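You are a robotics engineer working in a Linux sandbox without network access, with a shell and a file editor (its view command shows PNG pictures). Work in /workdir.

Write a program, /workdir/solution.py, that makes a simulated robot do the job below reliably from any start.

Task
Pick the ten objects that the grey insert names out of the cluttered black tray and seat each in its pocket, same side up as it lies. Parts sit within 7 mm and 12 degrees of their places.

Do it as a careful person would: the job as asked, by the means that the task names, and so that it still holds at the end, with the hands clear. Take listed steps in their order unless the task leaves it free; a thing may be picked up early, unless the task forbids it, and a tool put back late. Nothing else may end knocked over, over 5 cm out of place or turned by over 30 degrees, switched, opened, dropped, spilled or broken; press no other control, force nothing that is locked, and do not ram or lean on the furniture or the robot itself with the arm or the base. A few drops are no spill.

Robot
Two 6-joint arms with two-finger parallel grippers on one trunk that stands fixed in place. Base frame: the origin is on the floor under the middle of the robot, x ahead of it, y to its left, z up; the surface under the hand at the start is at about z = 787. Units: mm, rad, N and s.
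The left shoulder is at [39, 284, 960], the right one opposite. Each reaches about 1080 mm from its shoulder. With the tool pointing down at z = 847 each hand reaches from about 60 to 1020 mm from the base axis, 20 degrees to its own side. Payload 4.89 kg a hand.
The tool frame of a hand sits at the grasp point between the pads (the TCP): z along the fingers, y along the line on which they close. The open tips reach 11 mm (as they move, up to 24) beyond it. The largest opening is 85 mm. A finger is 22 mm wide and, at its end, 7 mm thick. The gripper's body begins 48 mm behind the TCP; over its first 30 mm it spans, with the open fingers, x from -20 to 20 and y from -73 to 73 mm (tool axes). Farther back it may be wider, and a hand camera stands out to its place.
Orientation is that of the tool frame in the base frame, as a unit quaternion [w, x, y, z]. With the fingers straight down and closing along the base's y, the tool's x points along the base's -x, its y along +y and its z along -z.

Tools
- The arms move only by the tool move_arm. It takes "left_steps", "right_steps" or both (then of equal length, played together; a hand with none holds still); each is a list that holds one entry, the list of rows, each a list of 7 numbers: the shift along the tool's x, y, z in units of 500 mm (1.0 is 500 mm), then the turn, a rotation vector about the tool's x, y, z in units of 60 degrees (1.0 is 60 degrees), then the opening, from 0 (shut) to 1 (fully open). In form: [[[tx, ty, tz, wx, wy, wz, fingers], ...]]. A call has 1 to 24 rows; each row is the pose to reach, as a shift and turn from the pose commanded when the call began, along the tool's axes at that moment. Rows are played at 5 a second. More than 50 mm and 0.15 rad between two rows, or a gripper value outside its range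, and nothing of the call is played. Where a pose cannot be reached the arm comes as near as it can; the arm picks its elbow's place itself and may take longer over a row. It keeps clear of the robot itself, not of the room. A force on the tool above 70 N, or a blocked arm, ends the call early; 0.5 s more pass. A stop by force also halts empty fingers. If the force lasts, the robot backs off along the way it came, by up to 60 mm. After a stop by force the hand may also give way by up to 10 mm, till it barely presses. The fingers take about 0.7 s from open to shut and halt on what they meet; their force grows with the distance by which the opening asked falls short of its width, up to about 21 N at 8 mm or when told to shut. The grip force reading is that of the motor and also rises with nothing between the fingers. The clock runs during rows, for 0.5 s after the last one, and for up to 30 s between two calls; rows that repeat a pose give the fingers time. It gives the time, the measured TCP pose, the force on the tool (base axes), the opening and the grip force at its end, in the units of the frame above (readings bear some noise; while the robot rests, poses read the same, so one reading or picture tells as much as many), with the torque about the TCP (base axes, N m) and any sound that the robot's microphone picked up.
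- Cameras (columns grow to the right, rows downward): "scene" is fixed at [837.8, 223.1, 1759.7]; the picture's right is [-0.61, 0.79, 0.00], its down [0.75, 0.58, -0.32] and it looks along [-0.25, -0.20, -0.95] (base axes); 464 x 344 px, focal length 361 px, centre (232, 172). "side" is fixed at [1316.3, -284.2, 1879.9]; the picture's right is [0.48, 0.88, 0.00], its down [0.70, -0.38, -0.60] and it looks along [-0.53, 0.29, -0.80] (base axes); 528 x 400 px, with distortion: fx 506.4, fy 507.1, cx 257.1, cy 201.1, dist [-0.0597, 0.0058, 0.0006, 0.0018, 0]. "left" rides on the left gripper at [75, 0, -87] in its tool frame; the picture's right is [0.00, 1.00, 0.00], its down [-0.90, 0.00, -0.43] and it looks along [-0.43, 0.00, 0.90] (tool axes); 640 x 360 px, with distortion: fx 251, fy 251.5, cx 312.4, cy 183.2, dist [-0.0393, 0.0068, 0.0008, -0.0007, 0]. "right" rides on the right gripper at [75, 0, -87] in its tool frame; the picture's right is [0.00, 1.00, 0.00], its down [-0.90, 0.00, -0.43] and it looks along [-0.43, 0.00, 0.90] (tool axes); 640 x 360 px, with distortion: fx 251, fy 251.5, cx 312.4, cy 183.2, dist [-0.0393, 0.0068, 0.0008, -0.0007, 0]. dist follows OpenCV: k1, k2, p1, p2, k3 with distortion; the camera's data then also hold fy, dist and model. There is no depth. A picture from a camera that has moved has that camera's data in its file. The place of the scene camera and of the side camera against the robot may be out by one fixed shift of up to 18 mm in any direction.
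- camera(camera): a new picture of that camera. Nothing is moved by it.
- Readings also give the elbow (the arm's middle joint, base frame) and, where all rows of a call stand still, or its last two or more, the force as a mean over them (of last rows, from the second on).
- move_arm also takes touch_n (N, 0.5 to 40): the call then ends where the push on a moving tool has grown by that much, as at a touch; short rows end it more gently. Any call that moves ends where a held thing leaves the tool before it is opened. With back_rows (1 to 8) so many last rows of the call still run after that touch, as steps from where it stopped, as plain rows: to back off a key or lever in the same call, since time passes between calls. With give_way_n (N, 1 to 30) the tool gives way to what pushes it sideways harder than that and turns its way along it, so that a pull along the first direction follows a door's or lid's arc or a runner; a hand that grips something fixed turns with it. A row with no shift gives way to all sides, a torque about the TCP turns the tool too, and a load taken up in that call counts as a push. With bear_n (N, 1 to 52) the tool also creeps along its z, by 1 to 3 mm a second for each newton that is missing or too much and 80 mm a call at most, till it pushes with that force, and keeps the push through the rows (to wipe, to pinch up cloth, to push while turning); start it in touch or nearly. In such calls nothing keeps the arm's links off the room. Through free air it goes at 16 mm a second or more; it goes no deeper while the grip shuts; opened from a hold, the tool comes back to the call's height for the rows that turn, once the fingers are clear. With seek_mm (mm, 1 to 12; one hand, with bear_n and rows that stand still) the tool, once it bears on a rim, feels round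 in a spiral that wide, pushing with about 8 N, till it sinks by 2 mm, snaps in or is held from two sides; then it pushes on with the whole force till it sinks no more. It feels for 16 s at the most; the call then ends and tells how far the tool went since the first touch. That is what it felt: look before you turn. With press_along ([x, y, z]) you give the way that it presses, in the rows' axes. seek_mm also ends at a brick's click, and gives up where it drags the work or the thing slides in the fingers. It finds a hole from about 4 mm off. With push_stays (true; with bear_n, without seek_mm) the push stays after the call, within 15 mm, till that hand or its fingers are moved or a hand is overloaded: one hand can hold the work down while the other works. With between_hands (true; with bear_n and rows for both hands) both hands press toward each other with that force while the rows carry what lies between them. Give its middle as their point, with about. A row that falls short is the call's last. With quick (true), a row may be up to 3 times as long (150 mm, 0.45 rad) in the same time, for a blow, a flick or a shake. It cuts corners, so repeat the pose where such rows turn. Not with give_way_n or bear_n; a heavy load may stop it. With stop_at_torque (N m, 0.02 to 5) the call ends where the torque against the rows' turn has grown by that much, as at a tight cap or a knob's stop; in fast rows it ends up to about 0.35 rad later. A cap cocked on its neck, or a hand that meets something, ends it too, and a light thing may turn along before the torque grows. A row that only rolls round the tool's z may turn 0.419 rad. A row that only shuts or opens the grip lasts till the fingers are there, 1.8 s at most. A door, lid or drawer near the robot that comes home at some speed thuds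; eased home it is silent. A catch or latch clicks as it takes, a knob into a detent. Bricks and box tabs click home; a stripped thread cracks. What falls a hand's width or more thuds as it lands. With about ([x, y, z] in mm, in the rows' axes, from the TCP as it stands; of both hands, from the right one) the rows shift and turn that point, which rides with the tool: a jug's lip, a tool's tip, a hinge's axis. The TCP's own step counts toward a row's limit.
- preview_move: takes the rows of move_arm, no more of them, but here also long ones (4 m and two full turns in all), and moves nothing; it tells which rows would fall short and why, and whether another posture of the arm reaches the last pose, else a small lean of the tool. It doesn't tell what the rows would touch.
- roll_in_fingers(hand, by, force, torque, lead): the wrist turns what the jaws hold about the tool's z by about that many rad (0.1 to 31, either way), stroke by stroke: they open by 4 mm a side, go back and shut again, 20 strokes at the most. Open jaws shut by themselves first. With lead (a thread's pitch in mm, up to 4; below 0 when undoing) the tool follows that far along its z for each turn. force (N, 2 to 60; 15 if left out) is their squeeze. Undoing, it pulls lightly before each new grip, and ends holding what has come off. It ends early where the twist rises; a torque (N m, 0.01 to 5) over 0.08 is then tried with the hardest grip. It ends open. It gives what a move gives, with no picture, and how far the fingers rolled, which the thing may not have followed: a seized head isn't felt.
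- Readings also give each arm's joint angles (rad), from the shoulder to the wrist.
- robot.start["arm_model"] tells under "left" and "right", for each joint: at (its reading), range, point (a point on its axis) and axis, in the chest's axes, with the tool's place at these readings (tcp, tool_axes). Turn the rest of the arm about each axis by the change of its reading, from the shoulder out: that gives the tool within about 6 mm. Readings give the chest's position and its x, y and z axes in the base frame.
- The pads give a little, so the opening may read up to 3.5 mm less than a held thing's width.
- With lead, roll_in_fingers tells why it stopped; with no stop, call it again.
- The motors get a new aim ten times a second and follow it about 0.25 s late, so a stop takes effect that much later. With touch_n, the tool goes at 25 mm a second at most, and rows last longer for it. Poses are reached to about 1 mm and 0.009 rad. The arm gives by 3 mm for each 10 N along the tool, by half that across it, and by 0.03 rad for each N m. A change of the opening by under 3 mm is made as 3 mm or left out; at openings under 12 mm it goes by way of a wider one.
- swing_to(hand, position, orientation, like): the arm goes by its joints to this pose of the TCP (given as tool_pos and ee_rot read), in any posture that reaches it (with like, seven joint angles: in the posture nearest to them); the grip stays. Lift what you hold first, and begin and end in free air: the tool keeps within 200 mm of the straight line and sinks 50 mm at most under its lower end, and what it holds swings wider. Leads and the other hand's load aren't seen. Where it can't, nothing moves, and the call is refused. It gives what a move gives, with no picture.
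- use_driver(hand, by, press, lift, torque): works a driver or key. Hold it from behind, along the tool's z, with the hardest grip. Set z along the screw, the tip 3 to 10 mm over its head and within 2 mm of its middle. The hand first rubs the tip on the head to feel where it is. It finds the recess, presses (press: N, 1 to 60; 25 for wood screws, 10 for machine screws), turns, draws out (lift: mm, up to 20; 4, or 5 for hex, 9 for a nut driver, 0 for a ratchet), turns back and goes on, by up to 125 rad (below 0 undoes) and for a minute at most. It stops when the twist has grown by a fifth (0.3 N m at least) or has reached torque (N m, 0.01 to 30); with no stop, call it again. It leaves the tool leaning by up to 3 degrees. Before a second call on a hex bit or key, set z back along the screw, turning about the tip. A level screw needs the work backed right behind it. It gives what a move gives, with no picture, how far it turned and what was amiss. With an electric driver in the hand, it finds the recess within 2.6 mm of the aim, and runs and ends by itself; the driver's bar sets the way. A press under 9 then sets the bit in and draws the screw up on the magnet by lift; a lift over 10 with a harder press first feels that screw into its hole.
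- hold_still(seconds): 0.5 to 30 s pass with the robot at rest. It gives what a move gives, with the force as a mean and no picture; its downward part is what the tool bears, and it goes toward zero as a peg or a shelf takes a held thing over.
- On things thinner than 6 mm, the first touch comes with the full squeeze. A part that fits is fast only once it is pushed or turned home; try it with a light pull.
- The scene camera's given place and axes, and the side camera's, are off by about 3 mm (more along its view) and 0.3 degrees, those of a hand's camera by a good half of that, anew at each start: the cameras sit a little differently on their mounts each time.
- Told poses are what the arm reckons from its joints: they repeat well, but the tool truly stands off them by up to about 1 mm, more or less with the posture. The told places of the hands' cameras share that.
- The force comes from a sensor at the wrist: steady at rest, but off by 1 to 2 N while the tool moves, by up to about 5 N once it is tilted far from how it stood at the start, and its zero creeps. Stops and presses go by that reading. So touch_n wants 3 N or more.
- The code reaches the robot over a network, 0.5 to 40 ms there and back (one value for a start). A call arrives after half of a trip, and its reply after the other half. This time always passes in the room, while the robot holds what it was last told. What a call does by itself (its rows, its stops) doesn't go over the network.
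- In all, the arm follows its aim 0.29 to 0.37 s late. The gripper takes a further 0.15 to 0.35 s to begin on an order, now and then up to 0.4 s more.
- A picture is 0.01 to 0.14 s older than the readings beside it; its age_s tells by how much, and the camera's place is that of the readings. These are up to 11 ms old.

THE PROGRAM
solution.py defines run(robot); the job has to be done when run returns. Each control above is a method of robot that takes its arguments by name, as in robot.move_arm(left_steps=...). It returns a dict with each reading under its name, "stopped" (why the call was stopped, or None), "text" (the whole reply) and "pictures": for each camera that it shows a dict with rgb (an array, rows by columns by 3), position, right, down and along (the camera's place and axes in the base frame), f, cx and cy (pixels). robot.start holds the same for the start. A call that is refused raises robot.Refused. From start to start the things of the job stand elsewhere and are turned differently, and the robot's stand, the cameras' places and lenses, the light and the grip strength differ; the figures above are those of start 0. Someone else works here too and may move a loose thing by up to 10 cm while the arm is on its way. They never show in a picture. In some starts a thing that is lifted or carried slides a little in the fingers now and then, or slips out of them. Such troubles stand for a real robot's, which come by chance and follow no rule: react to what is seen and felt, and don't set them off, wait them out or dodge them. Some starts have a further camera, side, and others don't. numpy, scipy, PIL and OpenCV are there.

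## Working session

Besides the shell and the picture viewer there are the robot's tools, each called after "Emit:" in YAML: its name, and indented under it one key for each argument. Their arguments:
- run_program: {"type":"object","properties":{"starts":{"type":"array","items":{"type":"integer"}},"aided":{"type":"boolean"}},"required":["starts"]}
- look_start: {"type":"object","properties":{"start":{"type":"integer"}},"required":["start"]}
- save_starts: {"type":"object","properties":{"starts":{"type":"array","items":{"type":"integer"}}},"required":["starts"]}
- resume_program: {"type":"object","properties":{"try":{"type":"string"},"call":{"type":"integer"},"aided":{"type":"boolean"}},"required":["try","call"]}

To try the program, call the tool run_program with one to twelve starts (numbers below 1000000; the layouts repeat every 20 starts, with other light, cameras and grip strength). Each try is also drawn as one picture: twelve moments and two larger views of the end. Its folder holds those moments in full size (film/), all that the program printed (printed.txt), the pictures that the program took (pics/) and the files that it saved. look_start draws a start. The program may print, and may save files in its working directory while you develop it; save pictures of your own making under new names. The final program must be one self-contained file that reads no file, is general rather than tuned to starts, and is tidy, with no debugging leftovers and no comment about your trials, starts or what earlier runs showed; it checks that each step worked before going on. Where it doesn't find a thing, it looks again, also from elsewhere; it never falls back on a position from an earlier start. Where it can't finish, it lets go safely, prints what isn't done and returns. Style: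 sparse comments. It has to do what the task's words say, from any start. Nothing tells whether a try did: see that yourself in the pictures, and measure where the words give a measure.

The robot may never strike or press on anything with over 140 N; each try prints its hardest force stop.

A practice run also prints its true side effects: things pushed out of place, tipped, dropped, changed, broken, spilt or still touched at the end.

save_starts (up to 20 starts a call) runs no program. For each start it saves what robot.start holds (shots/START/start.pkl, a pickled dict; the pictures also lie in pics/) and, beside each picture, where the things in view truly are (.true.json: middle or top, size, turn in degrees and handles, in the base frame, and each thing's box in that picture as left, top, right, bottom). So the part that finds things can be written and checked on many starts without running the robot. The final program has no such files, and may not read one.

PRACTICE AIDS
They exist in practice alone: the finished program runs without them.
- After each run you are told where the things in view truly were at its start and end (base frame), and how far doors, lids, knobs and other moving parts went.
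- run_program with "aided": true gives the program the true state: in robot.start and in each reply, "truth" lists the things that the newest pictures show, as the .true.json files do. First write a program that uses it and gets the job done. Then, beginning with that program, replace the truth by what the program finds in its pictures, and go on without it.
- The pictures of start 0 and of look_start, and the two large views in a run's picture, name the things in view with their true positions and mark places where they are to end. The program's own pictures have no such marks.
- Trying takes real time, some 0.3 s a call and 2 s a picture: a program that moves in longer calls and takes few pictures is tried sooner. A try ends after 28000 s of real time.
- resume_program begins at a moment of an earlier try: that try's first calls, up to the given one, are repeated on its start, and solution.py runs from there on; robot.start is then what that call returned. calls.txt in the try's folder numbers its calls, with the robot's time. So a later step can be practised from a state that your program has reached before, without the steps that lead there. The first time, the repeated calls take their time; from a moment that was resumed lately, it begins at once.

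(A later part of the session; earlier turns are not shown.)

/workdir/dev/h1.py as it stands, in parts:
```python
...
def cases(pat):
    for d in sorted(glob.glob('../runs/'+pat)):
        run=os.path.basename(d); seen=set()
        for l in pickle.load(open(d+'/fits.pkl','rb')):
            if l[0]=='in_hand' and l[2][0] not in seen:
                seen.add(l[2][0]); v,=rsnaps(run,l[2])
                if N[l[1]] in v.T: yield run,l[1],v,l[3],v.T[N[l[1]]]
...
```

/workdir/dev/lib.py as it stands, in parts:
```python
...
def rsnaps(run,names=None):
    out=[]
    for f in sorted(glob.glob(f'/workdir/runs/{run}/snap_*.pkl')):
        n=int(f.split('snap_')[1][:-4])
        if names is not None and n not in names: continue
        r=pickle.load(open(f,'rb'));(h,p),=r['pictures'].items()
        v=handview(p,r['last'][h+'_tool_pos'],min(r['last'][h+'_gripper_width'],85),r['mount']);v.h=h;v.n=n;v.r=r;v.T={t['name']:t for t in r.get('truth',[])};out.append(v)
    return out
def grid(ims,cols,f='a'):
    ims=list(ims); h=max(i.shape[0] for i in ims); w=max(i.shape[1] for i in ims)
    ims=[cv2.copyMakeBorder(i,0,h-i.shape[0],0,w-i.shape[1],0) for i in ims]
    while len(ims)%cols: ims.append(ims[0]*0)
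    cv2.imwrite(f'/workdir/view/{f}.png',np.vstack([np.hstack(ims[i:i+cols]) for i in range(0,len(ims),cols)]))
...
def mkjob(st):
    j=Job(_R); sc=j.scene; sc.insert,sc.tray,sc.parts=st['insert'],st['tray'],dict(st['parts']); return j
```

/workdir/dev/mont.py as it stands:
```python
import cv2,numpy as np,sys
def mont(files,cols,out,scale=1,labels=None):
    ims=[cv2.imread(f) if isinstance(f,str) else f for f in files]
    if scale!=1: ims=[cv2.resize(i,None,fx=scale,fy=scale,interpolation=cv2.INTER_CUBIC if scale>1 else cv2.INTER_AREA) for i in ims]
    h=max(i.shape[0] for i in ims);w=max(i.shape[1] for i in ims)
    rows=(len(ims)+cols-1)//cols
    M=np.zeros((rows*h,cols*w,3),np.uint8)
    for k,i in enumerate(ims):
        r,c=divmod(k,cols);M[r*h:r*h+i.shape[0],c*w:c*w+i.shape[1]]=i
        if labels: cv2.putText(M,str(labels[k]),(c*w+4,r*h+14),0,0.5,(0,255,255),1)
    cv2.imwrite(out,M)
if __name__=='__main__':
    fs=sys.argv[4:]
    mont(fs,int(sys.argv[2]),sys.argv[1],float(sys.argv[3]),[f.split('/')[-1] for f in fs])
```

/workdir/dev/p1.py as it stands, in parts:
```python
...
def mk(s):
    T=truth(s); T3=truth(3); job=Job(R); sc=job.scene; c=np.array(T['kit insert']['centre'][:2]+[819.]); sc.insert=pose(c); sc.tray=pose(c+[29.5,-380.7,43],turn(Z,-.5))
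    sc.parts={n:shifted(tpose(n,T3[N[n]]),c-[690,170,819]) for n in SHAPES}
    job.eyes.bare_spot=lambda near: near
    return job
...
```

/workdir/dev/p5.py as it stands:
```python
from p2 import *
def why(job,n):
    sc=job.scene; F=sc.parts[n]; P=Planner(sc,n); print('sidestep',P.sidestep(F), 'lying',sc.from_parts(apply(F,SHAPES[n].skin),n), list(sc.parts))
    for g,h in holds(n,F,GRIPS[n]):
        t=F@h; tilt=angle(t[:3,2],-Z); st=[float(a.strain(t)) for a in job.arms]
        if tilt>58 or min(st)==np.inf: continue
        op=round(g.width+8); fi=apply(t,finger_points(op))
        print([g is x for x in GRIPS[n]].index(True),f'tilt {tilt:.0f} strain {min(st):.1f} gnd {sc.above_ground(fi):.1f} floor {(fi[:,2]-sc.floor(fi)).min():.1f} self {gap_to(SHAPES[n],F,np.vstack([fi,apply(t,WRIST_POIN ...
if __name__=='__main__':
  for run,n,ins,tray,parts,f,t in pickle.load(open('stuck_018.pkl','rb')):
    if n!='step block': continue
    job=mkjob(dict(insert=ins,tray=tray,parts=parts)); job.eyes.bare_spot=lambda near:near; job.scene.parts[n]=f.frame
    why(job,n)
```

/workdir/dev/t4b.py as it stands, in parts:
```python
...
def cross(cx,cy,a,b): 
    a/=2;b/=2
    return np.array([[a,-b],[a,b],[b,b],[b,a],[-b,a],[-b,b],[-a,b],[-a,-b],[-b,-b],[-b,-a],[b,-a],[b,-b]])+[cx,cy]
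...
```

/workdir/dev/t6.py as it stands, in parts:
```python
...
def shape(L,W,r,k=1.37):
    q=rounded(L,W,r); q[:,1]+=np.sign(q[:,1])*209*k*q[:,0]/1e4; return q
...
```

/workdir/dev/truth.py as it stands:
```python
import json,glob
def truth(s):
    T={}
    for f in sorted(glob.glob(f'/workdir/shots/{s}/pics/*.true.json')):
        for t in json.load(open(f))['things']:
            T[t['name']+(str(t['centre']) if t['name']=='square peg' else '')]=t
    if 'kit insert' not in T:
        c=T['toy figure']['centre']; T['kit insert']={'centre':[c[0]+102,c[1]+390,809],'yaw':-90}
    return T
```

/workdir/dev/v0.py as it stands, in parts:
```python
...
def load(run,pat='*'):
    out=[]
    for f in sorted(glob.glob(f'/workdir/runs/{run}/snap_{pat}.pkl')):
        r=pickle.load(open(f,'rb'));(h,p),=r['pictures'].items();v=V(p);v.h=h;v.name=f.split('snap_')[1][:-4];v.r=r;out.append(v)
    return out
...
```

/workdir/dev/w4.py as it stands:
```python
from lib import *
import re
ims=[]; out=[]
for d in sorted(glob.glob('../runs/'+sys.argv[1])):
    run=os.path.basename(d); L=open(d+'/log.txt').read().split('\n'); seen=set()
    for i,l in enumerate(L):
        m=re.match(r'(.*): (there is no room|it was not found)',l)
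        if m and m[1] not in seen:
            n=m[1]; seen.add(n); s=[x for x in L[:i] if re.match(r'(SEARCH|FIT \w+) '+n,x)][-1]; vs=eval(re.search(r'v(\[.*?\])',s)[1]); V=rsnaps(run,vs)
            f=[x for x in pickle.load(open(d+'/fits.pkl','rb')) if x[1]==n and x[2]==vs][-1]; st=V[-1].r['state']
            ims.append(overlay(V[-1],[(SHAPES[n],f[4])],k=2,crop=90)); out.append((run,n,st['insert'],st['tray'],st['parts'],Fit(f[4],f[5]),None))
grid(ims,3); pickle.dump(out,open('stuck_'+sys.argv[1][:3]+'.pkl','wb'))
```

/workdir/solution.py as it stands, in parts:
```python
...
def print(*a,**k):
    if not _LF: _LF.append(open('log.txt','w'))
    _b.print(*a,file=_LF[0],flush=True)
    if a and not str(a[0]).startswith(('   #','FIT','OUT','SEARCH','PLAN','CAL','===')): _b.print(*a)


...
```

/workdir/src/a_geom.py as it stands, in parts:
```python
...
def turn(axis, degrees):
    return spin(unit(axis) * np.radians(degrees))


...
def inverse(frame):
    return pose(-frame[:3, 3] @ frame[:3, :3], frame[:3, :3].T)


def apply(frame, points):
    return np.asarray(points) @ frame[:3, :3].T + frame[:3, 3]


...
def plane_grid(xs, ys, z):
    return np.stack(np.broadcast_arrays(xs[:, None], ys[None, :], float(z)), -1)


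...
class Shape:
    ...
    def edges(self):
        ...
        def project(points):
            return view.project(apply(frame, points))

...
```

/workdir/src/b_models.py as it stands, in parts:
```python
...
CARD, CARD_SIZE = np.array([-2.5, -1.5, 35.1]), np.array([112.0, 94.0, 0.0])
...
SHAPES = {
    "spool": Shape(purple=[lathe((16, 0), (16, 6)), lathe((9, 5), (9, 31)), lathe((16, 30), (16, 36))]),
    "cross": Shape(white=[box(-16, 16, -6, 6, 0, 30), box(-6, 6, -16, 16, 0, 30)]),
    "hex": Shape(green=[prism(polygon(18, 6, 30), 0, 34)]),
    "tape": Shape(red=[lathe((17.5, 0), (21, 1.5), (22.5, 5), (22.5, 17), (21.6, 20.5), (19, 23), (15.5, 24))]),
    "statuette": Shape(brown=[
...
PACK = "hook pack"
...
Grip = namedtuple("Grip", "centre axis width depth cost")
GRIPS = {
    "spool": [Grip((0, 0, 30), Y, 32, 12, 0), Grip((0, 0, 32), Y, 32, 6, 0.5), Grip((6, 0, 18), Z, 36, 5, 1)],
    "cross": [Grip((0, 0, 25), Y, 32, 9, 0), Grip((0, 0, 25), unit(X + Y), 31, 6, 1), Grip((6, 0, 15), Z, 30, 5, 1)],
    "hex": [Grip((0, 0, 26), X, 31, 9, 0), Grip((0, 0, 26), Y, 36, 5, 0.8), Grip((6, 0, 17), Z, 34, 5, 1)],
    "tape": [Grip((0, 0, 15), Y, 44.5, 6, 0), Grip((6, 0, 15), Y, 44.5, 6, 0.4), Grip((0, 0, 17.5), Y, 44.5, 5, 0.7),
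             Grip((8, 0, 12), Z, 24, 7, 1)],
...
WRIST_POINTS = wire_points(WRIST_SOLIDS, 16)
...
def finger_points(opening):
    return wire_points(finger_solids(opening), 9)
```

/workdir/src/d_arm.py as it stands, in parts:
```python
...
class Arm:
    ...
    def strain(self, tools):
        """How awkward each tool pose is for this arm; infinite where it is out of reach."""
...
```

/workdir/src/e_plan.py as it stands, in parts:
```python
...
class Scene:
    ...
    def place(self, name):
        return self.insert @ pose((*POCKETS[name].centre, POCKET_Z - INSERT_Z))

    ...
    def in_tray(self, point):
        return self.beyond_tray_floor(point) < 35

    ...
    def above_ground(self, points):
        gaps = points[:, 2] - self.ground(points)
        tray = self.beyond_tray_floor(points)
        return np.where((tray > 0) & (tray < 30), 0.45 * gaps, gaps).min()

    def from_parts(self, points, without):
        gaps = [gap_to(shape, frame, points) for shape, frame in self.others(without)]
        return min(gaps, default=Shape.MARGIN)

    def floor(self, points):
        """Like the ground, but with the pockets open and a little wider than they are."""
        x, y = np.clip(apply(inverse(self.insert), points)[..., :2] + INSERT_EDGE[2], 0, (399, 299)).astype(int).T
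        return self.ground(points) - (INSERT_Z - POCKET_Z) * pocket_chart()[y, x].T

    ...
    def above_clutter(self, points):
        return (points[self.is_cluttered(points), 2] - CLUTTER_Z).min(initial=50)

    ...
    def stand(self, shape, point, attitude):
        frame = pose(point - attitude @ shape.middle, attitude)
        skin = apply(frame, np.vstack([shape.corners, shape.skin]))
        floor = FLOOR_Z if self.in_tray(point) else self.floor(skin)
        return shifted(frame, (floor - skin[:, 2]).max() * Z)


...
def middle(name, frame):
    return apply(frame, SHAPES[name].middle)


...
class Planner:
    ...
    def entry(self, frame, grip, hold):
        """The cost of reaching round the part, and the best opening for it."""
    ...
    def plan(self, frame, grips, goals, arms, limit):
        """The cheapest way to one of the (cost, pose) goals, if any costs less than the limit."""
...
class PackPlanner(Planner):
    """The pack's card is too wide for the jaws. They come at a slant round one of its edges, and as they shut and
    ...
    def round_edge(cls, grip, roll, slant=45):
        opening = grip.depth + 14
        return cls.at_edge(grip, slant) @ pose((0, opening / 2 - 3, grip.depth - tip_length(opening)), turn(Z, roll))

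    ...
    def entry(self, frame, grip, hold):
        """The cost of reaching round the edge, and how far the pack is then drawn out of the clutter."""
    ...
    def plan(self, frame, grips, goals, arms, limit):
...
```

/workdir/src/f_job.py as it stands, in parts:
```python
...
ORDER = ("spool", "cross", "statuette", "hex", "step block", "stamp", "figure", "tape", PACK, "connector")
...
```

Emit:
run_program:
  starts: [100,101,102,103,104,110]
  aided: true

```text
start 100: the program ran to its end; ended at 175 s after 80 calls; force stops 0; side effects: none; picture: runs/020_start100/film.png
truly, at the start (base frame, mm): toy figure middle [688.0, -70.0, 824.0], turned -93.0 degrees; printed step block middle [667.0, -150.0, 840.0], turned -94.0 degrees; wall hook pack middle [790.0, -156.0, 821.0], turned -119.0 degrees; pipe connector middle [787.0, -225.0, 828.0], turned -90.0 degrees; self-inking stamp middle [661.0, -201.0, 821.0], turned 89.0 degrees; round tape measure middle [738.0, -114.0, 815.0], turned -90.0 degrees; hex prism middle [667.0, 81.0, 820.0], turned 0.0 degrees; spool middle [667.0, 18.0, 821.0], turned -90.0 degrees; cross block middle [626.0, 50.0, 818.0], turned -90.0 degrees; printed statuette middle [853.0, 89.0, 846.0], turned -90.0 degrees; kit insert middle [790.0, 320.0, 809.0], turned -90.0 degrees; square peg middle [530.0, 452.0, 822.0], turned -78.0 degrees; stamp grip middle [675.0, -202.0, 820.0], slid to -0.0 (shut 0.0, open 11.0); square peg middle [455.0, 456.0, 822.0], turned -84.0 degrees; square peg middle [380.0, 460.0, 822.0], turned -90.0 degrees; felt sample tile middle [662.0, 609.0, 791.0], turned -84.0 degrees
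truly, at the end (base frame, mm): toy figure middle [679.0, 248.0, 827.0], turned -90.0 degrees; printed step block middle [659.0, 359.0, 843.0], turned -90.0 degrees; wall hook pack middle [694.0, -62.0, 821.0], turned -113.0 degrees; pipe connector middle [787.0, -225.0, 828.0], turned -90.0 degrees; self-inking stamp middle [821.0, 222.0, 824.0], turned 90.0 degrees; round tape measure middle [795.0, 313.0, 818.0], turned -92.0 degrees; hex prism middle [667.0, 81.0, 820.0], turned 0.0 degrees; spool middle [662.0, 31.0, 821.0], turned -106.0 degrees; cross block middle [626.0, 50.0, 818.0], turned -90.0 degrees; printed statuette middle [853.0, 89.0, 846.0], turned -90.0 degrees; dish brush middle [798.0, 4.0, 841.0], turned -76.0 degrees; magnet pack middle [773.0, -1.0, 809.0], turned -70.0 degrees; picking tray middle [819.0, -64.0, 831.0], turned -90.0 degrees; felt pad box middle [852.0, -30.0, 817.0], turned -72.0 degrees; wedge block middle [905.0, 44.0, 824.0], turned -110.0 degrees; bearing housing middle [972.0, 18.0, 840.0], turned 25.0 degrees
truly, parts that move: stamp grip slides from 0 (shut) to 11 (open) mm: -0 at the start, -0 to -0 on the way, -0 at the end
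edge 2
hook pack: DROP 4/18
hook pack: there is no room to take it
False
real 214s calls 80

start 101: the program ran to its end; ended at 206 s after 95 calls; force stops 0; side effects: none; picture: runs/020_start101/film.png
truly, at the start (base frame, mm): toy figure middle [738.0, -120.0, 824.0], turned -93.0 degrees; printed step block middle [717.0, -200.0, 840.0], turned -94.0 degrees; wall hook pack middle [840.0, -206.0, 821.0], turned -119.0 degrees; pipe connector middle [837.0, -275.0, 828.0], turned -90.0 degrees; self-inking stamp middle [711.0, -251.0, 821.0], turned 89.0 degrees; round tape measure middle [788.0, -164.0, 815.0], turned -90.0 degrees; hex prism middle [717.0, 31.0, 820.0], turned 0.0 degrees; spool middle [717.0, -32.0, 821.0], turned -90.0 degrees; cross block middle [676.0, 0.0, 818.0], turned -90.0 degrees; printed statuette middle [903.0, 39.0, 846.0], turned -90.0 degrees; stamp grip middle [725.0, -252.0, 820.0], slid to -0.0 (shut 0.0, open 11.0); square peg middle [505.0, 406.0, 822.0], turned -84.0 degrees; square peg middle [580.0, 402.0, 822.0], turned -78.0 degrees; square peg middle [430.0, 410.0, 822.0], turned -90.0 degrees
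truly, at the end (base frame, mm): toy figure middle [728.0, 198.0, 827.0], turned -90.0 degrees; printed step block middle [710.0, 310.0, 843.0], turned -90.0 degrees; wall hook pack middle [690.0, 133.0, 840.0], turned -131.0 degrees; pipe connector middle [837.0, -275.0, 828.0], turned -91.0 degrees; self-inking stamp middle [871.0, 172.0, 824.0], turned 90.0 degrees; round tape measure middle [845.0, 263.0, 818.0], turned -90.0 degrees; hex prism middle [717.0, 31.0, 820.0], turned 0.0 degrees; spool middle [717.0, -32.0, 821.0], turned -90.0 degrees; cross block middle [676.0, 0.0, 818.0], turned -90.0 degrees; printed statuette middle [903.0, 39.0, 846.0], turned -90.0 degrees; stamp grip middle [885.0, 172.0, 823.0], slid to -0.0 (shut 0.0, open 11.0); kit insert middle [840.0, 270.0, 809.0], turned -90.0 degrees; dish brush middle [848.0, -46.0, 841.0], turned -77.0 degrees; square peg middle [580.0, 402.0, 822.0], turned -78.0 degrees; magnet pack middle [823.0, -51.0, 809.0], turned -70.0 degrees; empty blister middle [995.0, 78.0, 840.0], turned -90.0 degrees
truly, parts that move: stamp grip slides from 0 (shut) to 11 (open) mm: -0 at the start, -0 to -0 on the way, -0 at the end
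edge 1
hook pack: DROP 8/17
hook pack: there is no room to take it
False
real 262s calls 95

start 102: the program ran to its end; ended at 247 s after 110 calls; force stops 0; side effects: none; picture: runs/020_start102/film.png
truly, at the start (base frame, mm): toy figure middle [788.0, -120.0, 824.0], turned -93.0 degrees; printed step block middle [767.0, -200.0, 840.0], turned -94.0 degrees; wall hook pack middle [890.0, -206.0, 821.0], turned -119.0 degrees; pipe connector middle [887.0, -275.0, 828.0], turned -90.0 degrees; self-inking stamp middle [761.0, -251.0, 821.0], turned 89.0 degrees; round tape measure middle [838.0, -164.0, 815.0], turned -90.0 degrees; hex prism middle [767.0, 31.0, 820.0], turned 0.0 degrees; spool middle [767.0, -32.0, 821.0], turned -90.0 degrees; cross block middle [726.0, 0.0, 818.0], turned -90.0 degrees; printed statuette middle [953.0, 39.0, 846.0], turned -90.0 degrees; square peg middle [555.0, 406.0, 822.0], turned -84.0 degrees; square peg middle [480.0, 410.0, 822.0], turned -90.0 degrees; square peg middle [630.0, 402.0, 822.0], turned -78.0 degrees; stamp grip middle [775.0, -252.0, 820.0], slid to -0.0 (shut 0.0, open 11.0); kit insert middle [890.0, 270.0, 809.0], turned -90.0 degrees
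truly, at the end (base frame, mm): toy figure middle [777.0, 197.0, 827.0], turned -90.0 degrees; printed step block middle [760.0, 309.0, 843.0], turned -89.0 degrees; wall hook pack middle [840.0, 234.0, 837.0], turned -121.0 degrees; pipe connector middle [887.0, -275.0, 828.0], turned -90.0 degrees; self-inking stamp middle [920.0, 172.0, 824.0], turned 90.0 degrees; round tape measure middle [894.0, 262.0, 818.0], turned -91.0 degrees; hex prism middle [767.0, 31.0, 820.0], turned 0.0 degrees; spool middle [767.0, -32.0, 821.0], turned -90.0 degrees; cross block middle [726.0, 0.0, 818.0], turned -90.0 degrees; printed statuette middle [953.0, 39.0, 846.0], turned -90.0 degrees; kit insert middle [890.0, 270.0, 809.0], turned -90.0 degrees; stamp grip middle [934.0, 172.0, 823.0], slid to -0.0 (shut 0.0, open 11.0); empty blister middle [1045.0, 78.0, 840.0], turned -90.0 degrees; square peg middle [630.0, 402.0, 822.0], turned -78.0 degrees; dish brush middle [898.0, -46.0, 841.0], turned -78.0 degrees; felt sample tile middle [762.0, 559.0, 791.0], turned -84.0 degrees
truly, parts that move: stamp grip slides from 0 (shut) to 11 (open) mm: -0 at the start, -0 to -0 on the way, -0 at the end
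edge 1
hook pack: DROP 11/18
hook pack: there is no room to take it
False
real 314s calls 110

start 103: the program ran to its end; ended at 228 s after 99 calls; force stops 0; side effects: none; picture: runs/020_start103/film.png
truly, at the start (base frame, mm): toy figure middle [588.0, -219.0, 824.0], turned -93.0 degrees; printed step block middle [567.0, -300.0, 840.0], turned -94.0 degrees; wall hook pack middle [690.0, -306.0, 821.0], turned -119.0 degrees; pipe connector middle [687.0, -375.0, 828.0], turned -90.0 degrees; self-inking stamp middle [561.0, -351.0, 821.0], turned 89.0 degrees; round tape measure middle [638.0, -264.0, 815.0], turned -90.0 degrees; hex prism middle [567.0, -69.0, 820.0], turned 0.0 degrees; spool middle [567.0, -132.0, 821.0], turned -90.0 degrees; cross block middle [526.0, -100.0, 818.0], turned -90.0 degrees; printed statuette middle [753.0, -61.0, 846.0], turned -90.0 degrees; stamp grip middle [576.0, -351.0, 820.0], slid to -0.0 (shut 0.0, open 11.0); kit insert middle [690.0, 170.0, 809.0], turned -90.0 degrees; square peg middle [430.0, 302.0, 822.0], turned -78.0 degrees; square peg middle [355.0, 306.0, 822.0], turned -84.0 degrees; teether pack middle [783.0, -684.0, 835.0], turned -68.0 degrees; printed ramp middle [838.0, -582.0, 815.0], turned -87.0 degrees
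truly, at the end (base frame, mm): toy figure middle [577.0, 98.0, 827.0], turned -90.0 degrees; printed step block middle [560.0, 210.0, 843.0], turned -90.0 degrees; wall hook pack middle [727.0, 258.0, 824.0], turned -89.0 degrees; pipe connector middle [687.0, -375.0, 828.0], turned -90.0 degrees; self-inking stamp middle [720.0, 73.0, 824.0], turned 90.0 degrees; round tape measure middle [695.0, 162.0, 818.0], turned -91.0 degrees; hex prism middle [567.0, -69.0, 820.0], turned 0.0 degrees; spool middle [567.0, -132.0, 821.0], turned -90.0 degrees; cross block middle [526.0, -100.0, 818.0], turned -90.0 degrees; printed statuette middle [753.0, -61.0, 846.0], turned -90.0 degrees; kit insert middle [690.0, 170.0, 809.0], turned -90.0 degrees; stamp grip middle [735.0, 73.0, 823.0], slid to -0.0 (shut 0.0, open 11.0); empty blister middle [845.0, -22.0, 840.0], turned -90.0 degrees; felt sample tile middle [562.0, 459.0, 791.0], turned -84.0 degrees; pipe elbow middle [908.0, -62.0, 833.0], turned -142.0 degrees; square peg middle [430.0, 302.0, 822.0], turned -78.0 degrees
truly, parts that move: stamp grip slides from 0 (shut) to 11 (open) mm: -0 at the start, -0 to -0 on the way, -0 at the end
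edge 3
hook pack: DROP 0/17
True
real 281s calls 99

start 104: the program ran to its end; ended at 259 s after 113 calls; force stops 0; side effects: none; picture: runs/020_start104/film.png
truly, at the start (base frame, mm): toy figure middle [738.0, -220.0, 824.0], turned -93.0 degrees; printed step block middle [717.0, -300.0, 840.0], turned -94.0 degrees; wall hook pack middle [840.0, -306.0, 821.0], turned -119.0 degrees; pipe connector middle [837.0, -375.0, 828.0], turned -90.0 degrees; self-inking stamp middle [711.0, -351.0, 821.0], turned 89.0 degrees; round tape measure middle [788.0, -264.0, 815.0], turned -90.0 degrees; hex prism middle [717.0, -69.0, 820.0], turned 0.0 degrees; spool middle [717.0, -132.0, 821.0], turned -90.0 degrees; cross block middle [676.0, -100.0, 818.0], turned -90.0 degrees; printed statuette middle [903.0, -61.0, 846.0], turned -90.0 degrees; square peg middle [505.0, 306.0, 822.0], turned -84.0 degrees; square peg middle [580.0, 302.0, 822.0], turned -78.0 degrees; square peg middle [430.0, 310.0, 822.0], turned -90.0 degrees; stamp grip middle [725.0, -352.0, 820.0], slid to -0.0 (shut 0.0, open 11.0); kit insert middle [840.0, 170.0, 809.0], turned -90.0 degrees
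truly, at the end (base frame, mm): toy figure middle [728.0, 99.0, 827.0], turned -90.0 degrees; printed step block middle [710.0, 210.0, 843.0], turned -90.0 degrees; wall hook pack middle [767.0, -148.0, 830.0], turned -106.0 degrees; pipe connector middle [837.0, -375.0, 828.0], turned -90.0 degrees; self-inking stamp middle [870.0, 72.0, 824.0], turned 90.0 degrees; round tape measure middle [844.0, 162.0, 818.0], turned -93.0 degrees; hex prism middle [717.0, -69.0, 820.0], turned 0.0 degrees; spool middle [703.0, -121.0, 821.0], turned -84.0 degrees; cross block middle [676.0, -100.0, 818.0], turned -90.0 degrees; printed statuette middle [903.0, -61.0, 846.0], turned -90.0 degrees; dish brush middle [849.0, -148.0, 841.0], turned -78.0 degrees; magnet pack middle [823.0, -151.0, 809.0], turned -70.0 degrees; picking tray middle [869.0, -214.0, 831.0], turned -90.0 degrees; felt pad box middle [903.0, -180.0, 817.0], turned -72.0 degrees; wedge block middle [955.0, -106.0, 824.0], turned -110.0 degrees; stamp grip middle [885.0, 72.0, 823.0], slid to -0.0 (shut 0.0, open 11.0)
truly, parts that move: stamp grip slides from 0 (shut) to 11 (open) mm: -0 at the start, -0 to -0 on the way, -0 at the end
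edge 1
hook pack: DROP 5/18
hook pack: there is no room to take it
False
real 319s calls 113

start 110: the program ran to its end; ended at 282 s after 125 calls; force stops 0; side effects: none; picture: runs/020_start110/film.png
truly, at the start (base frame, mm): toy figure middle [638.0, -220.0, 824.0], turned -93.0 degrees; printed step block middle [617.0, -300.0, 840.0], turned -94.0 degrees; wall hook pack middle [740.0, -306.0, 821.0], turned -119.0 degrees; pipe connector middle [737.0, -375.0, 828.0], turned -90.0 degrees; self-inking stamp middle [611.0, -351.0, 821.0], turned 89.0 degrees; round tape measure middle [688.0, -264.0, 815.0], turned -90.0 degrees; hex prism middle [617.0, -69.0, 820.0], turned 0.0 degrees; spool middle [617.0, -132.0, 821.0], turned -90.0 degrees; cross block middle [576.0, -100.0, 818.0], turned -90.0 degrees; printed statuette middle [803.0, -61.0, 846.0], turned -90.0 degrees; stamp grip middle [625.0, -352.0, 820.0], slid to -0.0 (shut 0.0, open 11.0); square peg middle [480.0, 302.0, 822.0], turned -78.0 degrees; square peg middle [405.0, 306.0, 822.0], turned -84.0 degrees; picking tray middle [769.0, -214.0, 831.0], turned -90.0 degrees; square peg middle [330.0, 310.0, 822.0], turned -90.0 degrees; dish brush middle [751.0, -153.0, 841.0], turned -71.0 degrees
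truly, at the end (base frame, mm): toy figure middle [628.0, 98.0, 827.0], turned -90.0 degrees; printed step block middle [610.0, 210.0, 843.0], turned -90.0 degrees; wall hook pack middle [776.0, 259.0, 824.0], turned -90.0 degrees; pipe connector middle [737.0, -375.0, 828.0], turned -91.0 degrees; self-inking stamp middle [770.0, 72.0, 824.0], turned 90.0 degrees; round tape measure middle [745.0, 163.0, 818.0], turned -90.0 degrees; hex prism middle [617.0, -69.0, 820.0], turned 0.0 degrees; spool middle [617.0, -132.0, 821.0], turned -90.0 degrees; cross block middle [576.0, -100.0, 818.0], turned -90.0 degrees; printed statuette middle [803.0, -61.0, 846.0], turned -90.0 degrees; kit insert middle [740.0, 170.0, 809.0], turned -90.0 degrees; stamp grip middle [784.0, 72.0, 823.0], slid to -0.0 (shut 0.0, open 11.0); empty blister middle [895.0, -22.0, 840.0], turned -90.0 degrees; felt sample tile middle [612.0, 459.0, 791.0], turned -84.0 degrees; square peg middle [480.0, 302.0, 822.0], turned -78.0 degrees; pipe elbow middle [958.0, -62.0, 833.0], turned -142.0 degrees
truly, parts that move: stamp grip slides from 0 (shut) to 11 (open) mm: -0 at the start, -0 to -0 on the way, -0 at the end
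edge 2
hook pack: DROP 0/18
True
real 322s calls 125
```

```bash
cd /workdir/dev && timeout 500 python w4.py '020_*' | tail -5; cat > p6.py <<'EOF'
from p5 import *
ims=[]
for run,n,ins,tray,parts,f,t in pickle.load(open(sys.argv[1],'rb')):
    job=mkjob(dict(insert=ins,tray=tray,parts=parts)); sc=job.scene; sc.parts[n]=f.frame
    c=middle(n,f.frame); g=plane_grid(c[0]+np.arange(-130,130,.8),c[1]+np.arange(-130,130,.8),0)
    h=sc.floor(g.reshape(-1,3)).reshape(g.shape[:2]); im=cv2.cvtColor(np.clip((h-780)*2.5,0,255).astype(np.uint8),cv2.COLOR_GRAY2BGR)
    for m,F in sorted(sc.parts.items(),key=lambda e:e[0]==n):
        P=apply(F,SHAPES[m].inner if m!=PACK else SHAPES[m].edges.point); P=P[np.argsort(P[:,2])]
        for p in P[(abs(P-c)[:,:2]<130).all(1)]:
            v=int(np.clip((p[2]-780)*2.8,0,255)); cv2.circle(im,(int((p[1]-c[1]+130)/.8),int((p[0]-c[0]+130)/.8)),2,(0,v,v) if m==n else (v,v//2,0),-1)
    ims.append(im[::-1,::-1])
    if n==PACK:
        P=PackPlanner(sc,n); F=f.frame; print(run[-3:],F[2])
        for i,g in enumerate(GRIPS[n]):
            if i%5: continue
            o=[]
            for roll in (0,180):
                h=P.round_edge(g,roll); t=F@h; fi=apply(t,finger_points(g.depth+14)); w=apply(t,WRIST_POINTS)
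                o.append(f'st {min(a.strain(t) for a in job.arms):.1f} gnd {sc.above_ground(fi):.0f} parts {sc.from_parts(fi,n):.0f} wr {sc.above_ground(w):.0f} {sc.from_parts(w,n):.0f} cl {sc.above_clutter(w):.0f} e {P.entry(F,g,h)[0]:.1f}')
            print('  ',g.axis,' | '.join(o))
grid(ims,2 if len(ims)<5 else 3)
EOF
python p6.py stuck_020.pkl
```

```text
100 [  0.    -0.    -1.   839.01]
   [1. 0. 0.] st inf gnd -113 parts 24 wr -210 24 cl -297 e inf | st inf gnd -113 parts 24 wr -210 24 cl -297 e inf
   [0. 1. 0.] st inf gnd -113 parts 24 wr -248 24 cl -298 e inf | st inf gnd -113 parts 24 wr -248 24 cl -298 e inf
   [-1. -0. -0.] st inf gnd -140 parts 24 wr -218 24 cl -198 e inf | st inf gnd -140 parts 24 wr -218 24 cl -200 e inf
   [-0. -1. -0.] st inf gnd -113 parts 18 wr -251 24 cl -301 e inf | st inf gnd -113 parts 18 wr -251 24 cl -301 e inf
101 [ -0.08  -0.1   -0.99 892.71]
   [1. 0. 0.] st inf gnd -111 parts 17 wr -139 4 cl -226 e inf | st inf gnd -111 parts 17 wr -139 -2 cl -226 e inf
   [0. 1. 0.] st inf gnd -113 parts 20 wr -144 -4 cl -126 e inf | st inf gnd -113 parts 20 wr -144 6 cl -128 e inf
   [-1. -0. -0.] st inf gnd -81 parts -6 wr -157 24 cl 50 e inf | st inf gnd -81 parts -6 wr -157 24 cl 50 e inf
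   [-0. -1. -0.] st inf gnd -85 parts -19 wr -193 20 cl 50 e inf | st inf gnd -85 parts -19 wr -193 10 cl 50 e inf
102 [ -0.    -0.     1.   818.97]
   [1. 0. 0.] st 0.5 gnd 12 parts -6 wr 83 24 cl 50 e inf | st 0.1 gnd 12 parts -6 wr 83 24 cl 50 e inf
   [0. 1. 0.] st 0.0 gnd 10 parts -7 wr 30 24 cl 50 e inf | st 0.5 gnd 10 parts -7 wr 30 24 cl 50 e inf
   [-1. -0. -0.] st inf gnd 17 parts -2 wr 29 24 cl 50 e inf | st inf gnd 17 parts -2 wr 64 24 cl 50 e inf
   [-0. -1. -0.] st inf gnd 19 parts 8 wr 87 24 cl 50 e 0.0 | st inf gnd 19 parts 8 wr 87 24 cl 50 e 0.0
104 [ -0.14   0.03  -0.99 848.42]
   [1. 0. 0.] st inf gnd -93 parts 24 wr -171 24 cl -258 e inf | st inf gnd -93 parts 24 wr -171 24 cl -258 e inf
   [0. 1. 0.] st inf gnd -106 parts 24 wr -204 24 cl -291 e inf | st inf gnd -106 parts 24 wr -204 24 cl -291 e inf
   [-1. -0. -0.] st inf gnd -116 parts -6 wr -287 24 cl -263 e inf | st inf gnd -116 parts -6 wr -287 24 cl -263 e inf
   [-0. -1. -0.] st inf gnd -105 parts 24 wr -235 24 cl -211 e inf | st inf gnd -105 parts 24 wr -235 24 cl -211 e inf
```

View /workdir/view/a.png

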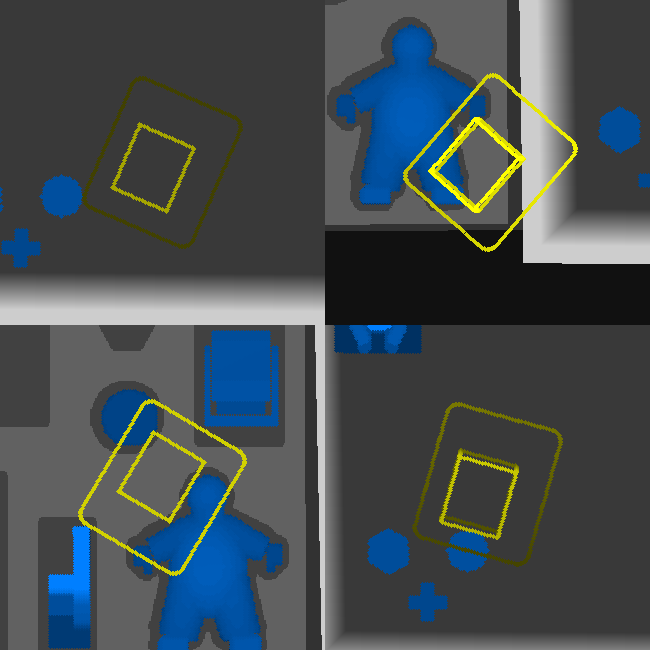

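```bash
cd /workdir && for s in 100 101 104; do grep "SEARCH hook" runs/020_start$s/log.txt | tail -n +2 | cut -c1-220; done; grep -h -E "in_hand figure|PLAN figure" runs/020_*/log.txt | cut -c1-200 | head -24; grep -h -E "PLAN hook" runs/020_start1{03,10}/log.txt | cut -c1-200
```

```text
SEARCH hook pack v[73, 75] s0.79 [692.7 -60.9 839.   36.8 176.2  -0. ] 2.6s TRUE [694.0, -62.0, 821.0] yaw -113.0 tilt 179 z [803.0, 840.0]
SEARCH hook pack v[73, 75, 78, 80] s0.72 [ 692.6  -60.1  839.   -36.5 -176.3    0. ] 6.2s TRUE [694.0, -62.0, 821.0] yaw -113.0 tilt 179 z [803.0, 840.0]
SEARCH hook pack v[89, 91] s0.88 [689.7 142.3 892.6  62.  166.  -11.4] 2.0s TRUE [690.0, 133.0, 840.0] yaw -131.0 tilt 7 z [813.0, 867.0]
SEARCH hook pack v[89, 91, 93, 95] s0.85 [689.4 142.  892.7  62.  166.  -10.8] 0.2s TRUE [690.0, 133.0, 840.0] yaw -131.0 tilt 7 z [813.0, 867.0]
SEARCH hook pack v[106, 108] s0.73 [ 761.4 -145.1  848.    24.3  170.3    0.5] 3.8s TRUE [767.0, -148.0, 830.0] yaw -106.0 tilt 171 z [803.0, 857.0]
SEARCH hook pack v[106, 108, 111, 113] s0.75 [ 762.3 -145.6  848.4   23.5  169.9    0.5] 5.5s TRUE [767.0, -148.0, 830.0] yaw -106.0 tilt 171 z [803.0, 857.0]
PLAN figure cost 0.3 left grip(-17, 0, 20) tilt 0 yaw -3 op 84 side [0. 0. 0.] goal [679.5 248.3 806.1   0.    0.    0.2]
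FIT in_hand figure v[46] s0.67 at [678.9 248.3 940.1] [0.  0.3 0.8] d[ 0.1  0.2  0.7 -0.   0.2  0.3] TRUE [678.0, 248.0, 939.0] yaw -89.0 tilt 0 z [918.0, 961.0]
FIT in_hand figure v[46] s0.68 at [678.9 248.3 940.2] [-0.1  0.3  0.8] d[ 0.1  0.2  0.8 -0.1  0.2  0.3] TRUE [678.0, 248.0, 939.0] yaw -89.0 tilt 0 z [918.0, 961.0]
FIT in_hand figure v[46] s0.67 at [678.9 248.3 940.2] [-0.1  0.3  0.8] d[ 0.1  0.2  7.8 -0.1  0.2  0.3] TRUE [678.0, 248.0, 939.0] yaw -89.0 tilt 0 z [918.0, 961.0]
FIT in_hand figure v[46] s0.28 at [679.8 248.4 929.5] [ 0.4 11.8  1. ] d[ 4.   0.5 -2.7  0.5 -3.3  0.4] TRUE [678.0, 248.0, 939.0] yaw -89.0 tilt 0 z [918.0, 961.0]
FIT in_hand figure v[46] s0.67 at [678.9 248.3 940.2] [-0.1  0.2  0.8] d[-5.9  0.1 -1.5 -0.3 15.1  0.3] TRUE [678.0, 248.0, 939.0] yaw -89.0 tilt 0 z [918.0, 961.0]
FIT in_hand figure v[46] s0.20 at [677.6 248.4 921.4] [-0.1 23.8  0.9] d[ 5.5  0.3 -7.9  0.1 -6.2  0.3] TRUE [678.0, 248.0, 939.0] yaw -89.0 tilt 0 z [918.0, 961.0]
FIT in_hand figure v[46] s0.21 at [675.9 248.1 951.2] [  0.1 -15.6   0.8] d[-7.6 -0.   3.6 -0.2 14.3  0.2] TRUE [678.0, 248.0, 939.0] yaw -89.0 tilt 0 z [918.0, 961.0]
PLAN figure cost 0.4 left grip(-17, 0, 20) tilt 0 yaw -3 op 84 side [0. 0. 0.] goal [728.3 197.3 806.1   0.   -0.    0.2]
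FIT in_hand figure v[61] s0.70 at [727.3 197.1 941.2] [-0.1  0.5  0.4] d[-0.  -0.3  0.4 -0.2  0.5 -0.1] TRUE [727.0, 197.0, 941.0] yaw -90.0 tilt 0 z [919.0, 962.0]
FIT in_hand figure v[61] s0.70 at [727.2 197.1 941.3] [-0.2  0.6  0.4] d[-0.  -0.3  0.5 -0.3  0.6 -0.1] TRUE [727.0, 197.0, 941.0] yaw -90.0 tilt 0 z [919.0, 962.0]
FIT in_hand figure v[61] s0.70 at [727.3 197.1 941.2] [-0.3  0.6  0.4] d[-0.  -0.4  7.5 -0.4  0.6 -0.1] TRUE [727.0, 197.0, 941.0] yaw -90.0 tilt 0 z [919.0, 962.0]
FIT in_hand figure v[61] s0.37 at [728.2 197.2 934.1] [-0.2  7.5  0.4] d[ 5.5 -0.3 -0.  -0.2 -7.5 -0. ] TRUE [727.0, 197.0, 941.0] yaw -90.0 tilt 0 z [919.0, 962.0]
FIT in_hand figure v[61] s0.70 at [727.2 197.1 941.3] [-0.3  0.5  0.4] d[-6.  -0.4 -1.5 -0.5 15.5 -0.1] TRUE [727.0, 197.0, 941.0] yaw -90.0 tilt 0 z [919.0, 962.0]
FIT in_hand figure v[61] s0.24 at [726.8 197.2 924.5] [-0.2 20.7  0.5] d[ 7.1 -0.2 -7.  -0.2 -9.3  0.1] TRUE [727.0, 197.0, 941.0] yaw -90.0 tilt 0 z [919.0, 962.0]
FIT in_hand figure v[61] s0.23 at [724.3 197.2 951.7] [ -0.3 -14.8   0.5] d[-7.8 -0.3  3.  -0.6 15.2 -0. ] TRUE [727.0, 197.0, 941.0] yaw -90.0 tilt 0 z [919.0, 962.0]
PLAN figure cost 1.0 left grip(-17, 0, 20) tilt 8 yaw -3 op 84 side [0. 0. 0.] goal [778.  197.4 806.1  -0.    0.    0.1]
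FIT in_hand figure v[61] s0.74 at [780.1 197.5 939.4] [-0.   0.6 -0.1] d[ 0.3 -0.   0.3 -0.1  0.6  0.2] TRUE [780.0, 198.0, 939.0] yaw -90.0 tilt 0 z [918.0, 961.0]
PLAN figure cost 0.3 right grip(-17, 0, 20) tilt 0 yaw -3 op 84 side [0. 0. 0.] goal [578.7  98.5 806.1   0.    0.    0.1]
FIT in_hand figure v[47] s0.68 at [577.8  98.9 942. ] [ 0.3 -0.2  0.7] d[0.4 0.2 0.7 0.1 0.1 0.4] TRUE [578.0, 99.0, 941.0] yaw -89.0 tilt 1 z [919.0, 963.0]
FIT in_hand figure v[47] s0.68 at [577.8  99.  942. ] [ 0.3 -0.1  0.7] d[0.4 0.2 0.7 0.  0.1 0.4] TRUE [578.0, 99.0, 941.0] yaw -89.0 tilt 1 z [919.0, 963.0]
FIT in_hand figure v[47] s0.68 at [577.8  98.9 942. ] [ 0.4 -0.2  0.7] d[0.3 0.2 7.7 0.1 0.1 0.5] TRUE [578.0, 99.0, 941.0] yaw -89.0 tilt 1 z [919.0, 963.0]
FIT in_hand figure v[47] s0.30 at [578.8  98.9 931.5] [ 0.  11.4  0.5] d[ 4.2  0.1 -2.8 -0.2 -3.3  0.2] TRUE [578.0, 99.0, 941.0] yaw -89.0 tilt 1 z [919.0, 963.0]
FIT in_hand figure v[47] s0.68 at [577.8  98.9 942. ] [ 0.3 -0.2  0.7] d[-5.5  0.2 -1.6 -0.1 15.1  0.5] TRUE [578.0, 99.0, 941.0] yaw -89.0 tilt 1 z [919.0, 963.0]
PLAN hook pack cost 0.9 right grip[-57.5   1.5  35.1] tilt 45 yaw 61 op 36 side [-30.6  17.   -0. ] goal [729.8 259.6 806.1   0.    0.   -0. ]
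PLAN hook pack cost 4.0 left grip[ 3.5 44.5 35.1] tilt 45 yaw -23 op 27 side [13.8 32.1 -0. ] goal [729.8 259.6 806.1   0.    0.   -0. ]
PLAN hook pack cost 0.9 right grip[-57.5   1.5  35.1] tilt 45 yaw 61 op 36 side [-30.6  17.   -0. ] goal [780.1 260.3 806.3   0.   -0.    0.1]
PLAN hook pack cost 5.4 right grip[52.5  1.5 35.1] tilt 45 yaw 36 op 29 side [ 20.5 -28.4   0. ] goal [379.8  -2.5 787.   -0.   -0.  -90. ]
PLAN hook pack cost 1.5 right grip[-57.5   1.5  35.1] tilt 45 yaw -1 op 36 side [0. 0. 0.] goal [780.1 260.3 806.3   0.   -0.    0.1]
```

```bash
cd /workdir && for f in runs/0[012]*/log.txt; do awk -v f=$f '/^=== .* call/{n=$2} /left the tool/&&/^   #/{print substr(f,6,12),n,$2,$4,$5,$6,$7,$8,$14,$15,$16,$17}' $f; done | cut -c1-130; echo; grep -c "hover<deliver" runs/0[012]*/log.txt | awk -F: '{s+=$2} END{print "carries",s}';  grep -c "hover<deliver_pack" runs/0[012]*/log.txt | awk -F: '{s+=$2} END{print "pack carries",s}'; grep -h "slipped out" runs/*/log.txt | sort | uniq -c
```

```text
008_start9/l figure 185s transfer<seat n6 [679.9, -119.3, 919.4] stopped in row 5
015_start103 spool 67s travel<deliver n3 [845.0, 258.3, 934.7] stopped in row 3
015_start103 hook 265s travel<deliver_pack n14 [685.8, 174.8, 989.5] stopped in row 11
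015_start105 hex 222s lower<deliver n3 [966.3, 358.7, 873.4] stopped in row 3
015_start105 connector 397s transfer<seat n6 [939.8, -181.8, 939.1] stopped in row 5
015_start105 connector 418s transfer<seat n6 [940.0, -176.2, 959.6] stopped in row 6
015_start105 connector 470s travel<deliver n15 [662.9, 260.7, 935.4] stopped in row 8
015_start108 tape 208s lower<deliver n3 [838.5, 364.3, 863.6] stopped in row 3
015_start110 spool 50s travel<deliver n13 [877.6, 245.0, 944.4] stopped in row 11
017_start103 statuette 174s transfer<seat n6 [756.3, -61.4, 960.4] stopped in row 6
017_start105 figure 233s feel<lower n24 [768.3, 296.9, 885.2] stopped in row 15
017_start202 connector 437s hover<deliver n18 [840.6, -267.5, 969.0] stopped in row 3
017_start202 connector 476s hover<deliver n18 [530.9, -28.9, 881.5] stopped in row 15
017_start204 tape 297s feel<lower n18 [845.5, 161.3, 852.7] stopped in row 18
018_start103 figure 515s hover<deliver n5 [329.6, 0.2, 883.9] stopped in row 5

carries 305
pack carries 34
      1 figure: it slipped out of the fingers
      1 tape: it slipped out of the fingers
```

```bash
cd /workdir/dev && cat > w5.py <<'EOF'
from lib import *
ims=[]
for (run,n,ins,tray,parts,f,t),ks in zip(pickle.load(open('stuck_020.pkl','rb')),([78,80],[93,95],[],[111,113])):
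    for v in rsnaps(run.split('/')[-1],ks):
        c=v.project(middle(n,f.frame)).astype(int); c=np.clip(c,80,np.array(v.size[::-1])-80)
        im=cv2.resize(v.rgb[:,:,::-1].astype(np.uint8),None,fx=2.5,fy=2.5,interpolation=cv2.INTER_CUBIC)
        for u in v.project(apply(f.frame,SHAPES[n].solids[1][1])): cv2.circle(im,tuple(((u+.5)*2.5).astype(int).tolist()),2,(0,255,255),-1)
        ims.append(im[int((c[1]-80)*2.5):int((c[1]+80)*2.5),int((c[0]-80)*2.5):int((c[0]+80)*2.5)])
grid(ims,3)
EOF
python w5.py
```

```text
(no output)
```

View /workdir/view/a.png

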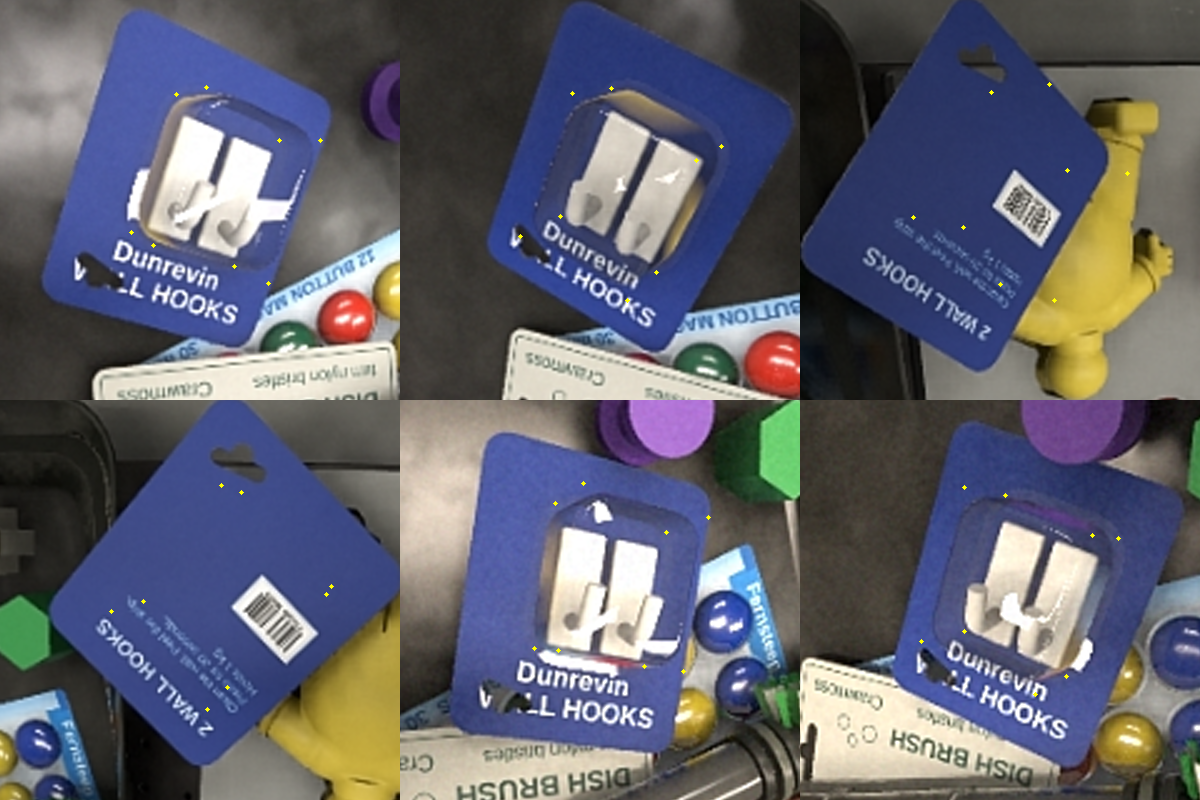

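```bash
cd /workdir/dev && cat > p8.py <<'EOF'
from p2 import *
rng=np.random.default_rng(0); cases=[]
for k in range(3000):
    s=[2,3,1,0][k%4]
    if k<4: cases.append(mk(s)); continue
    job=cases[k%4]; sc=job.scene
    for n in ORDER[:8]: sc.parts[n]=sc.place(n)
    p=apply(sc.insert,(rng.uniform(-200,20),rng.uniform(-450,90),0))
    F=sc.stand(SHAPES[PACK],p,turn(Z,rng.uniform(-45,15)))
    sk=apply(F,SHAPES[PACK].skin)
    if sc.from_parts(sk,PACK)<1 or (sc.above_ground(sk)<-1 and sc.in_tray(p)) or F[2,3]>820: continue
    cases.append((job,F))
    if len(cases)>=84: break
def mkg(asides,diag=False):
    G=[Grip(CARD + edge + a * (CARD_SIZE@abs(np.cross(Z,inward)))* np.cross(Z, inward), inward, 0.8, depth, cost + abs(a)*7)
                  for edge, inward, depth, cost in (((-55, 3, 0), X, 22, 0), ((4, -46, 0), Y, 19, 1),((55, 3, 0), -X, 15, 2), ((4, 46, 0), -Y, 13, 2.5)) for a in asides]
    return G
for label,G in (('now',GRIPS[PACK]),('wide',mkg((0,-.13,.13,-.26,.26,-.38,.38)))):
    out=''
    for job,F in cases[4:]:
        sc=job.scene; sc.parts[PACK]=F; P=PackPlanner(sc,PACK)
        stops=[(2,sc.stand(SHAPES[PACK],np.array([420,0,790.]),turn(Z,h))) for h in range(0,360,30)]
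        p=P.plan(F,G,stops,job.arms,30)
        out+='.' if p else f"X{apply(inverse(sc.insert),F[:3,3]).round().astype(int)}"
    print(label,out)
EOF
timeout 560 python p8.py
```

```text
now ................................................................................
wide ................................................................................
```

```bash
cd /workdir/dev && sed -i 's/rng.uniform(-450,90)/rng.uniform(-150,90)/; s/sc.from_parts(sk,PACK)<1/sc.from_parts(sk,PACK)<-1/; s/>=84/>=44/' p8.py && sed -i 's/^def mkg/for run,n,ins,tray,parts,f,t in pickle.load(open("stuck_020.pkl","rb"))[2:3]: cases.append((mkjob(dict(insert=ins,tray=tray,parts=parts)),f.frame))\ndef mkg/' p8.py && timeout 560 python p8.py
```

```text
now ........................................X[-48 -35   0]
wide .........................................
```

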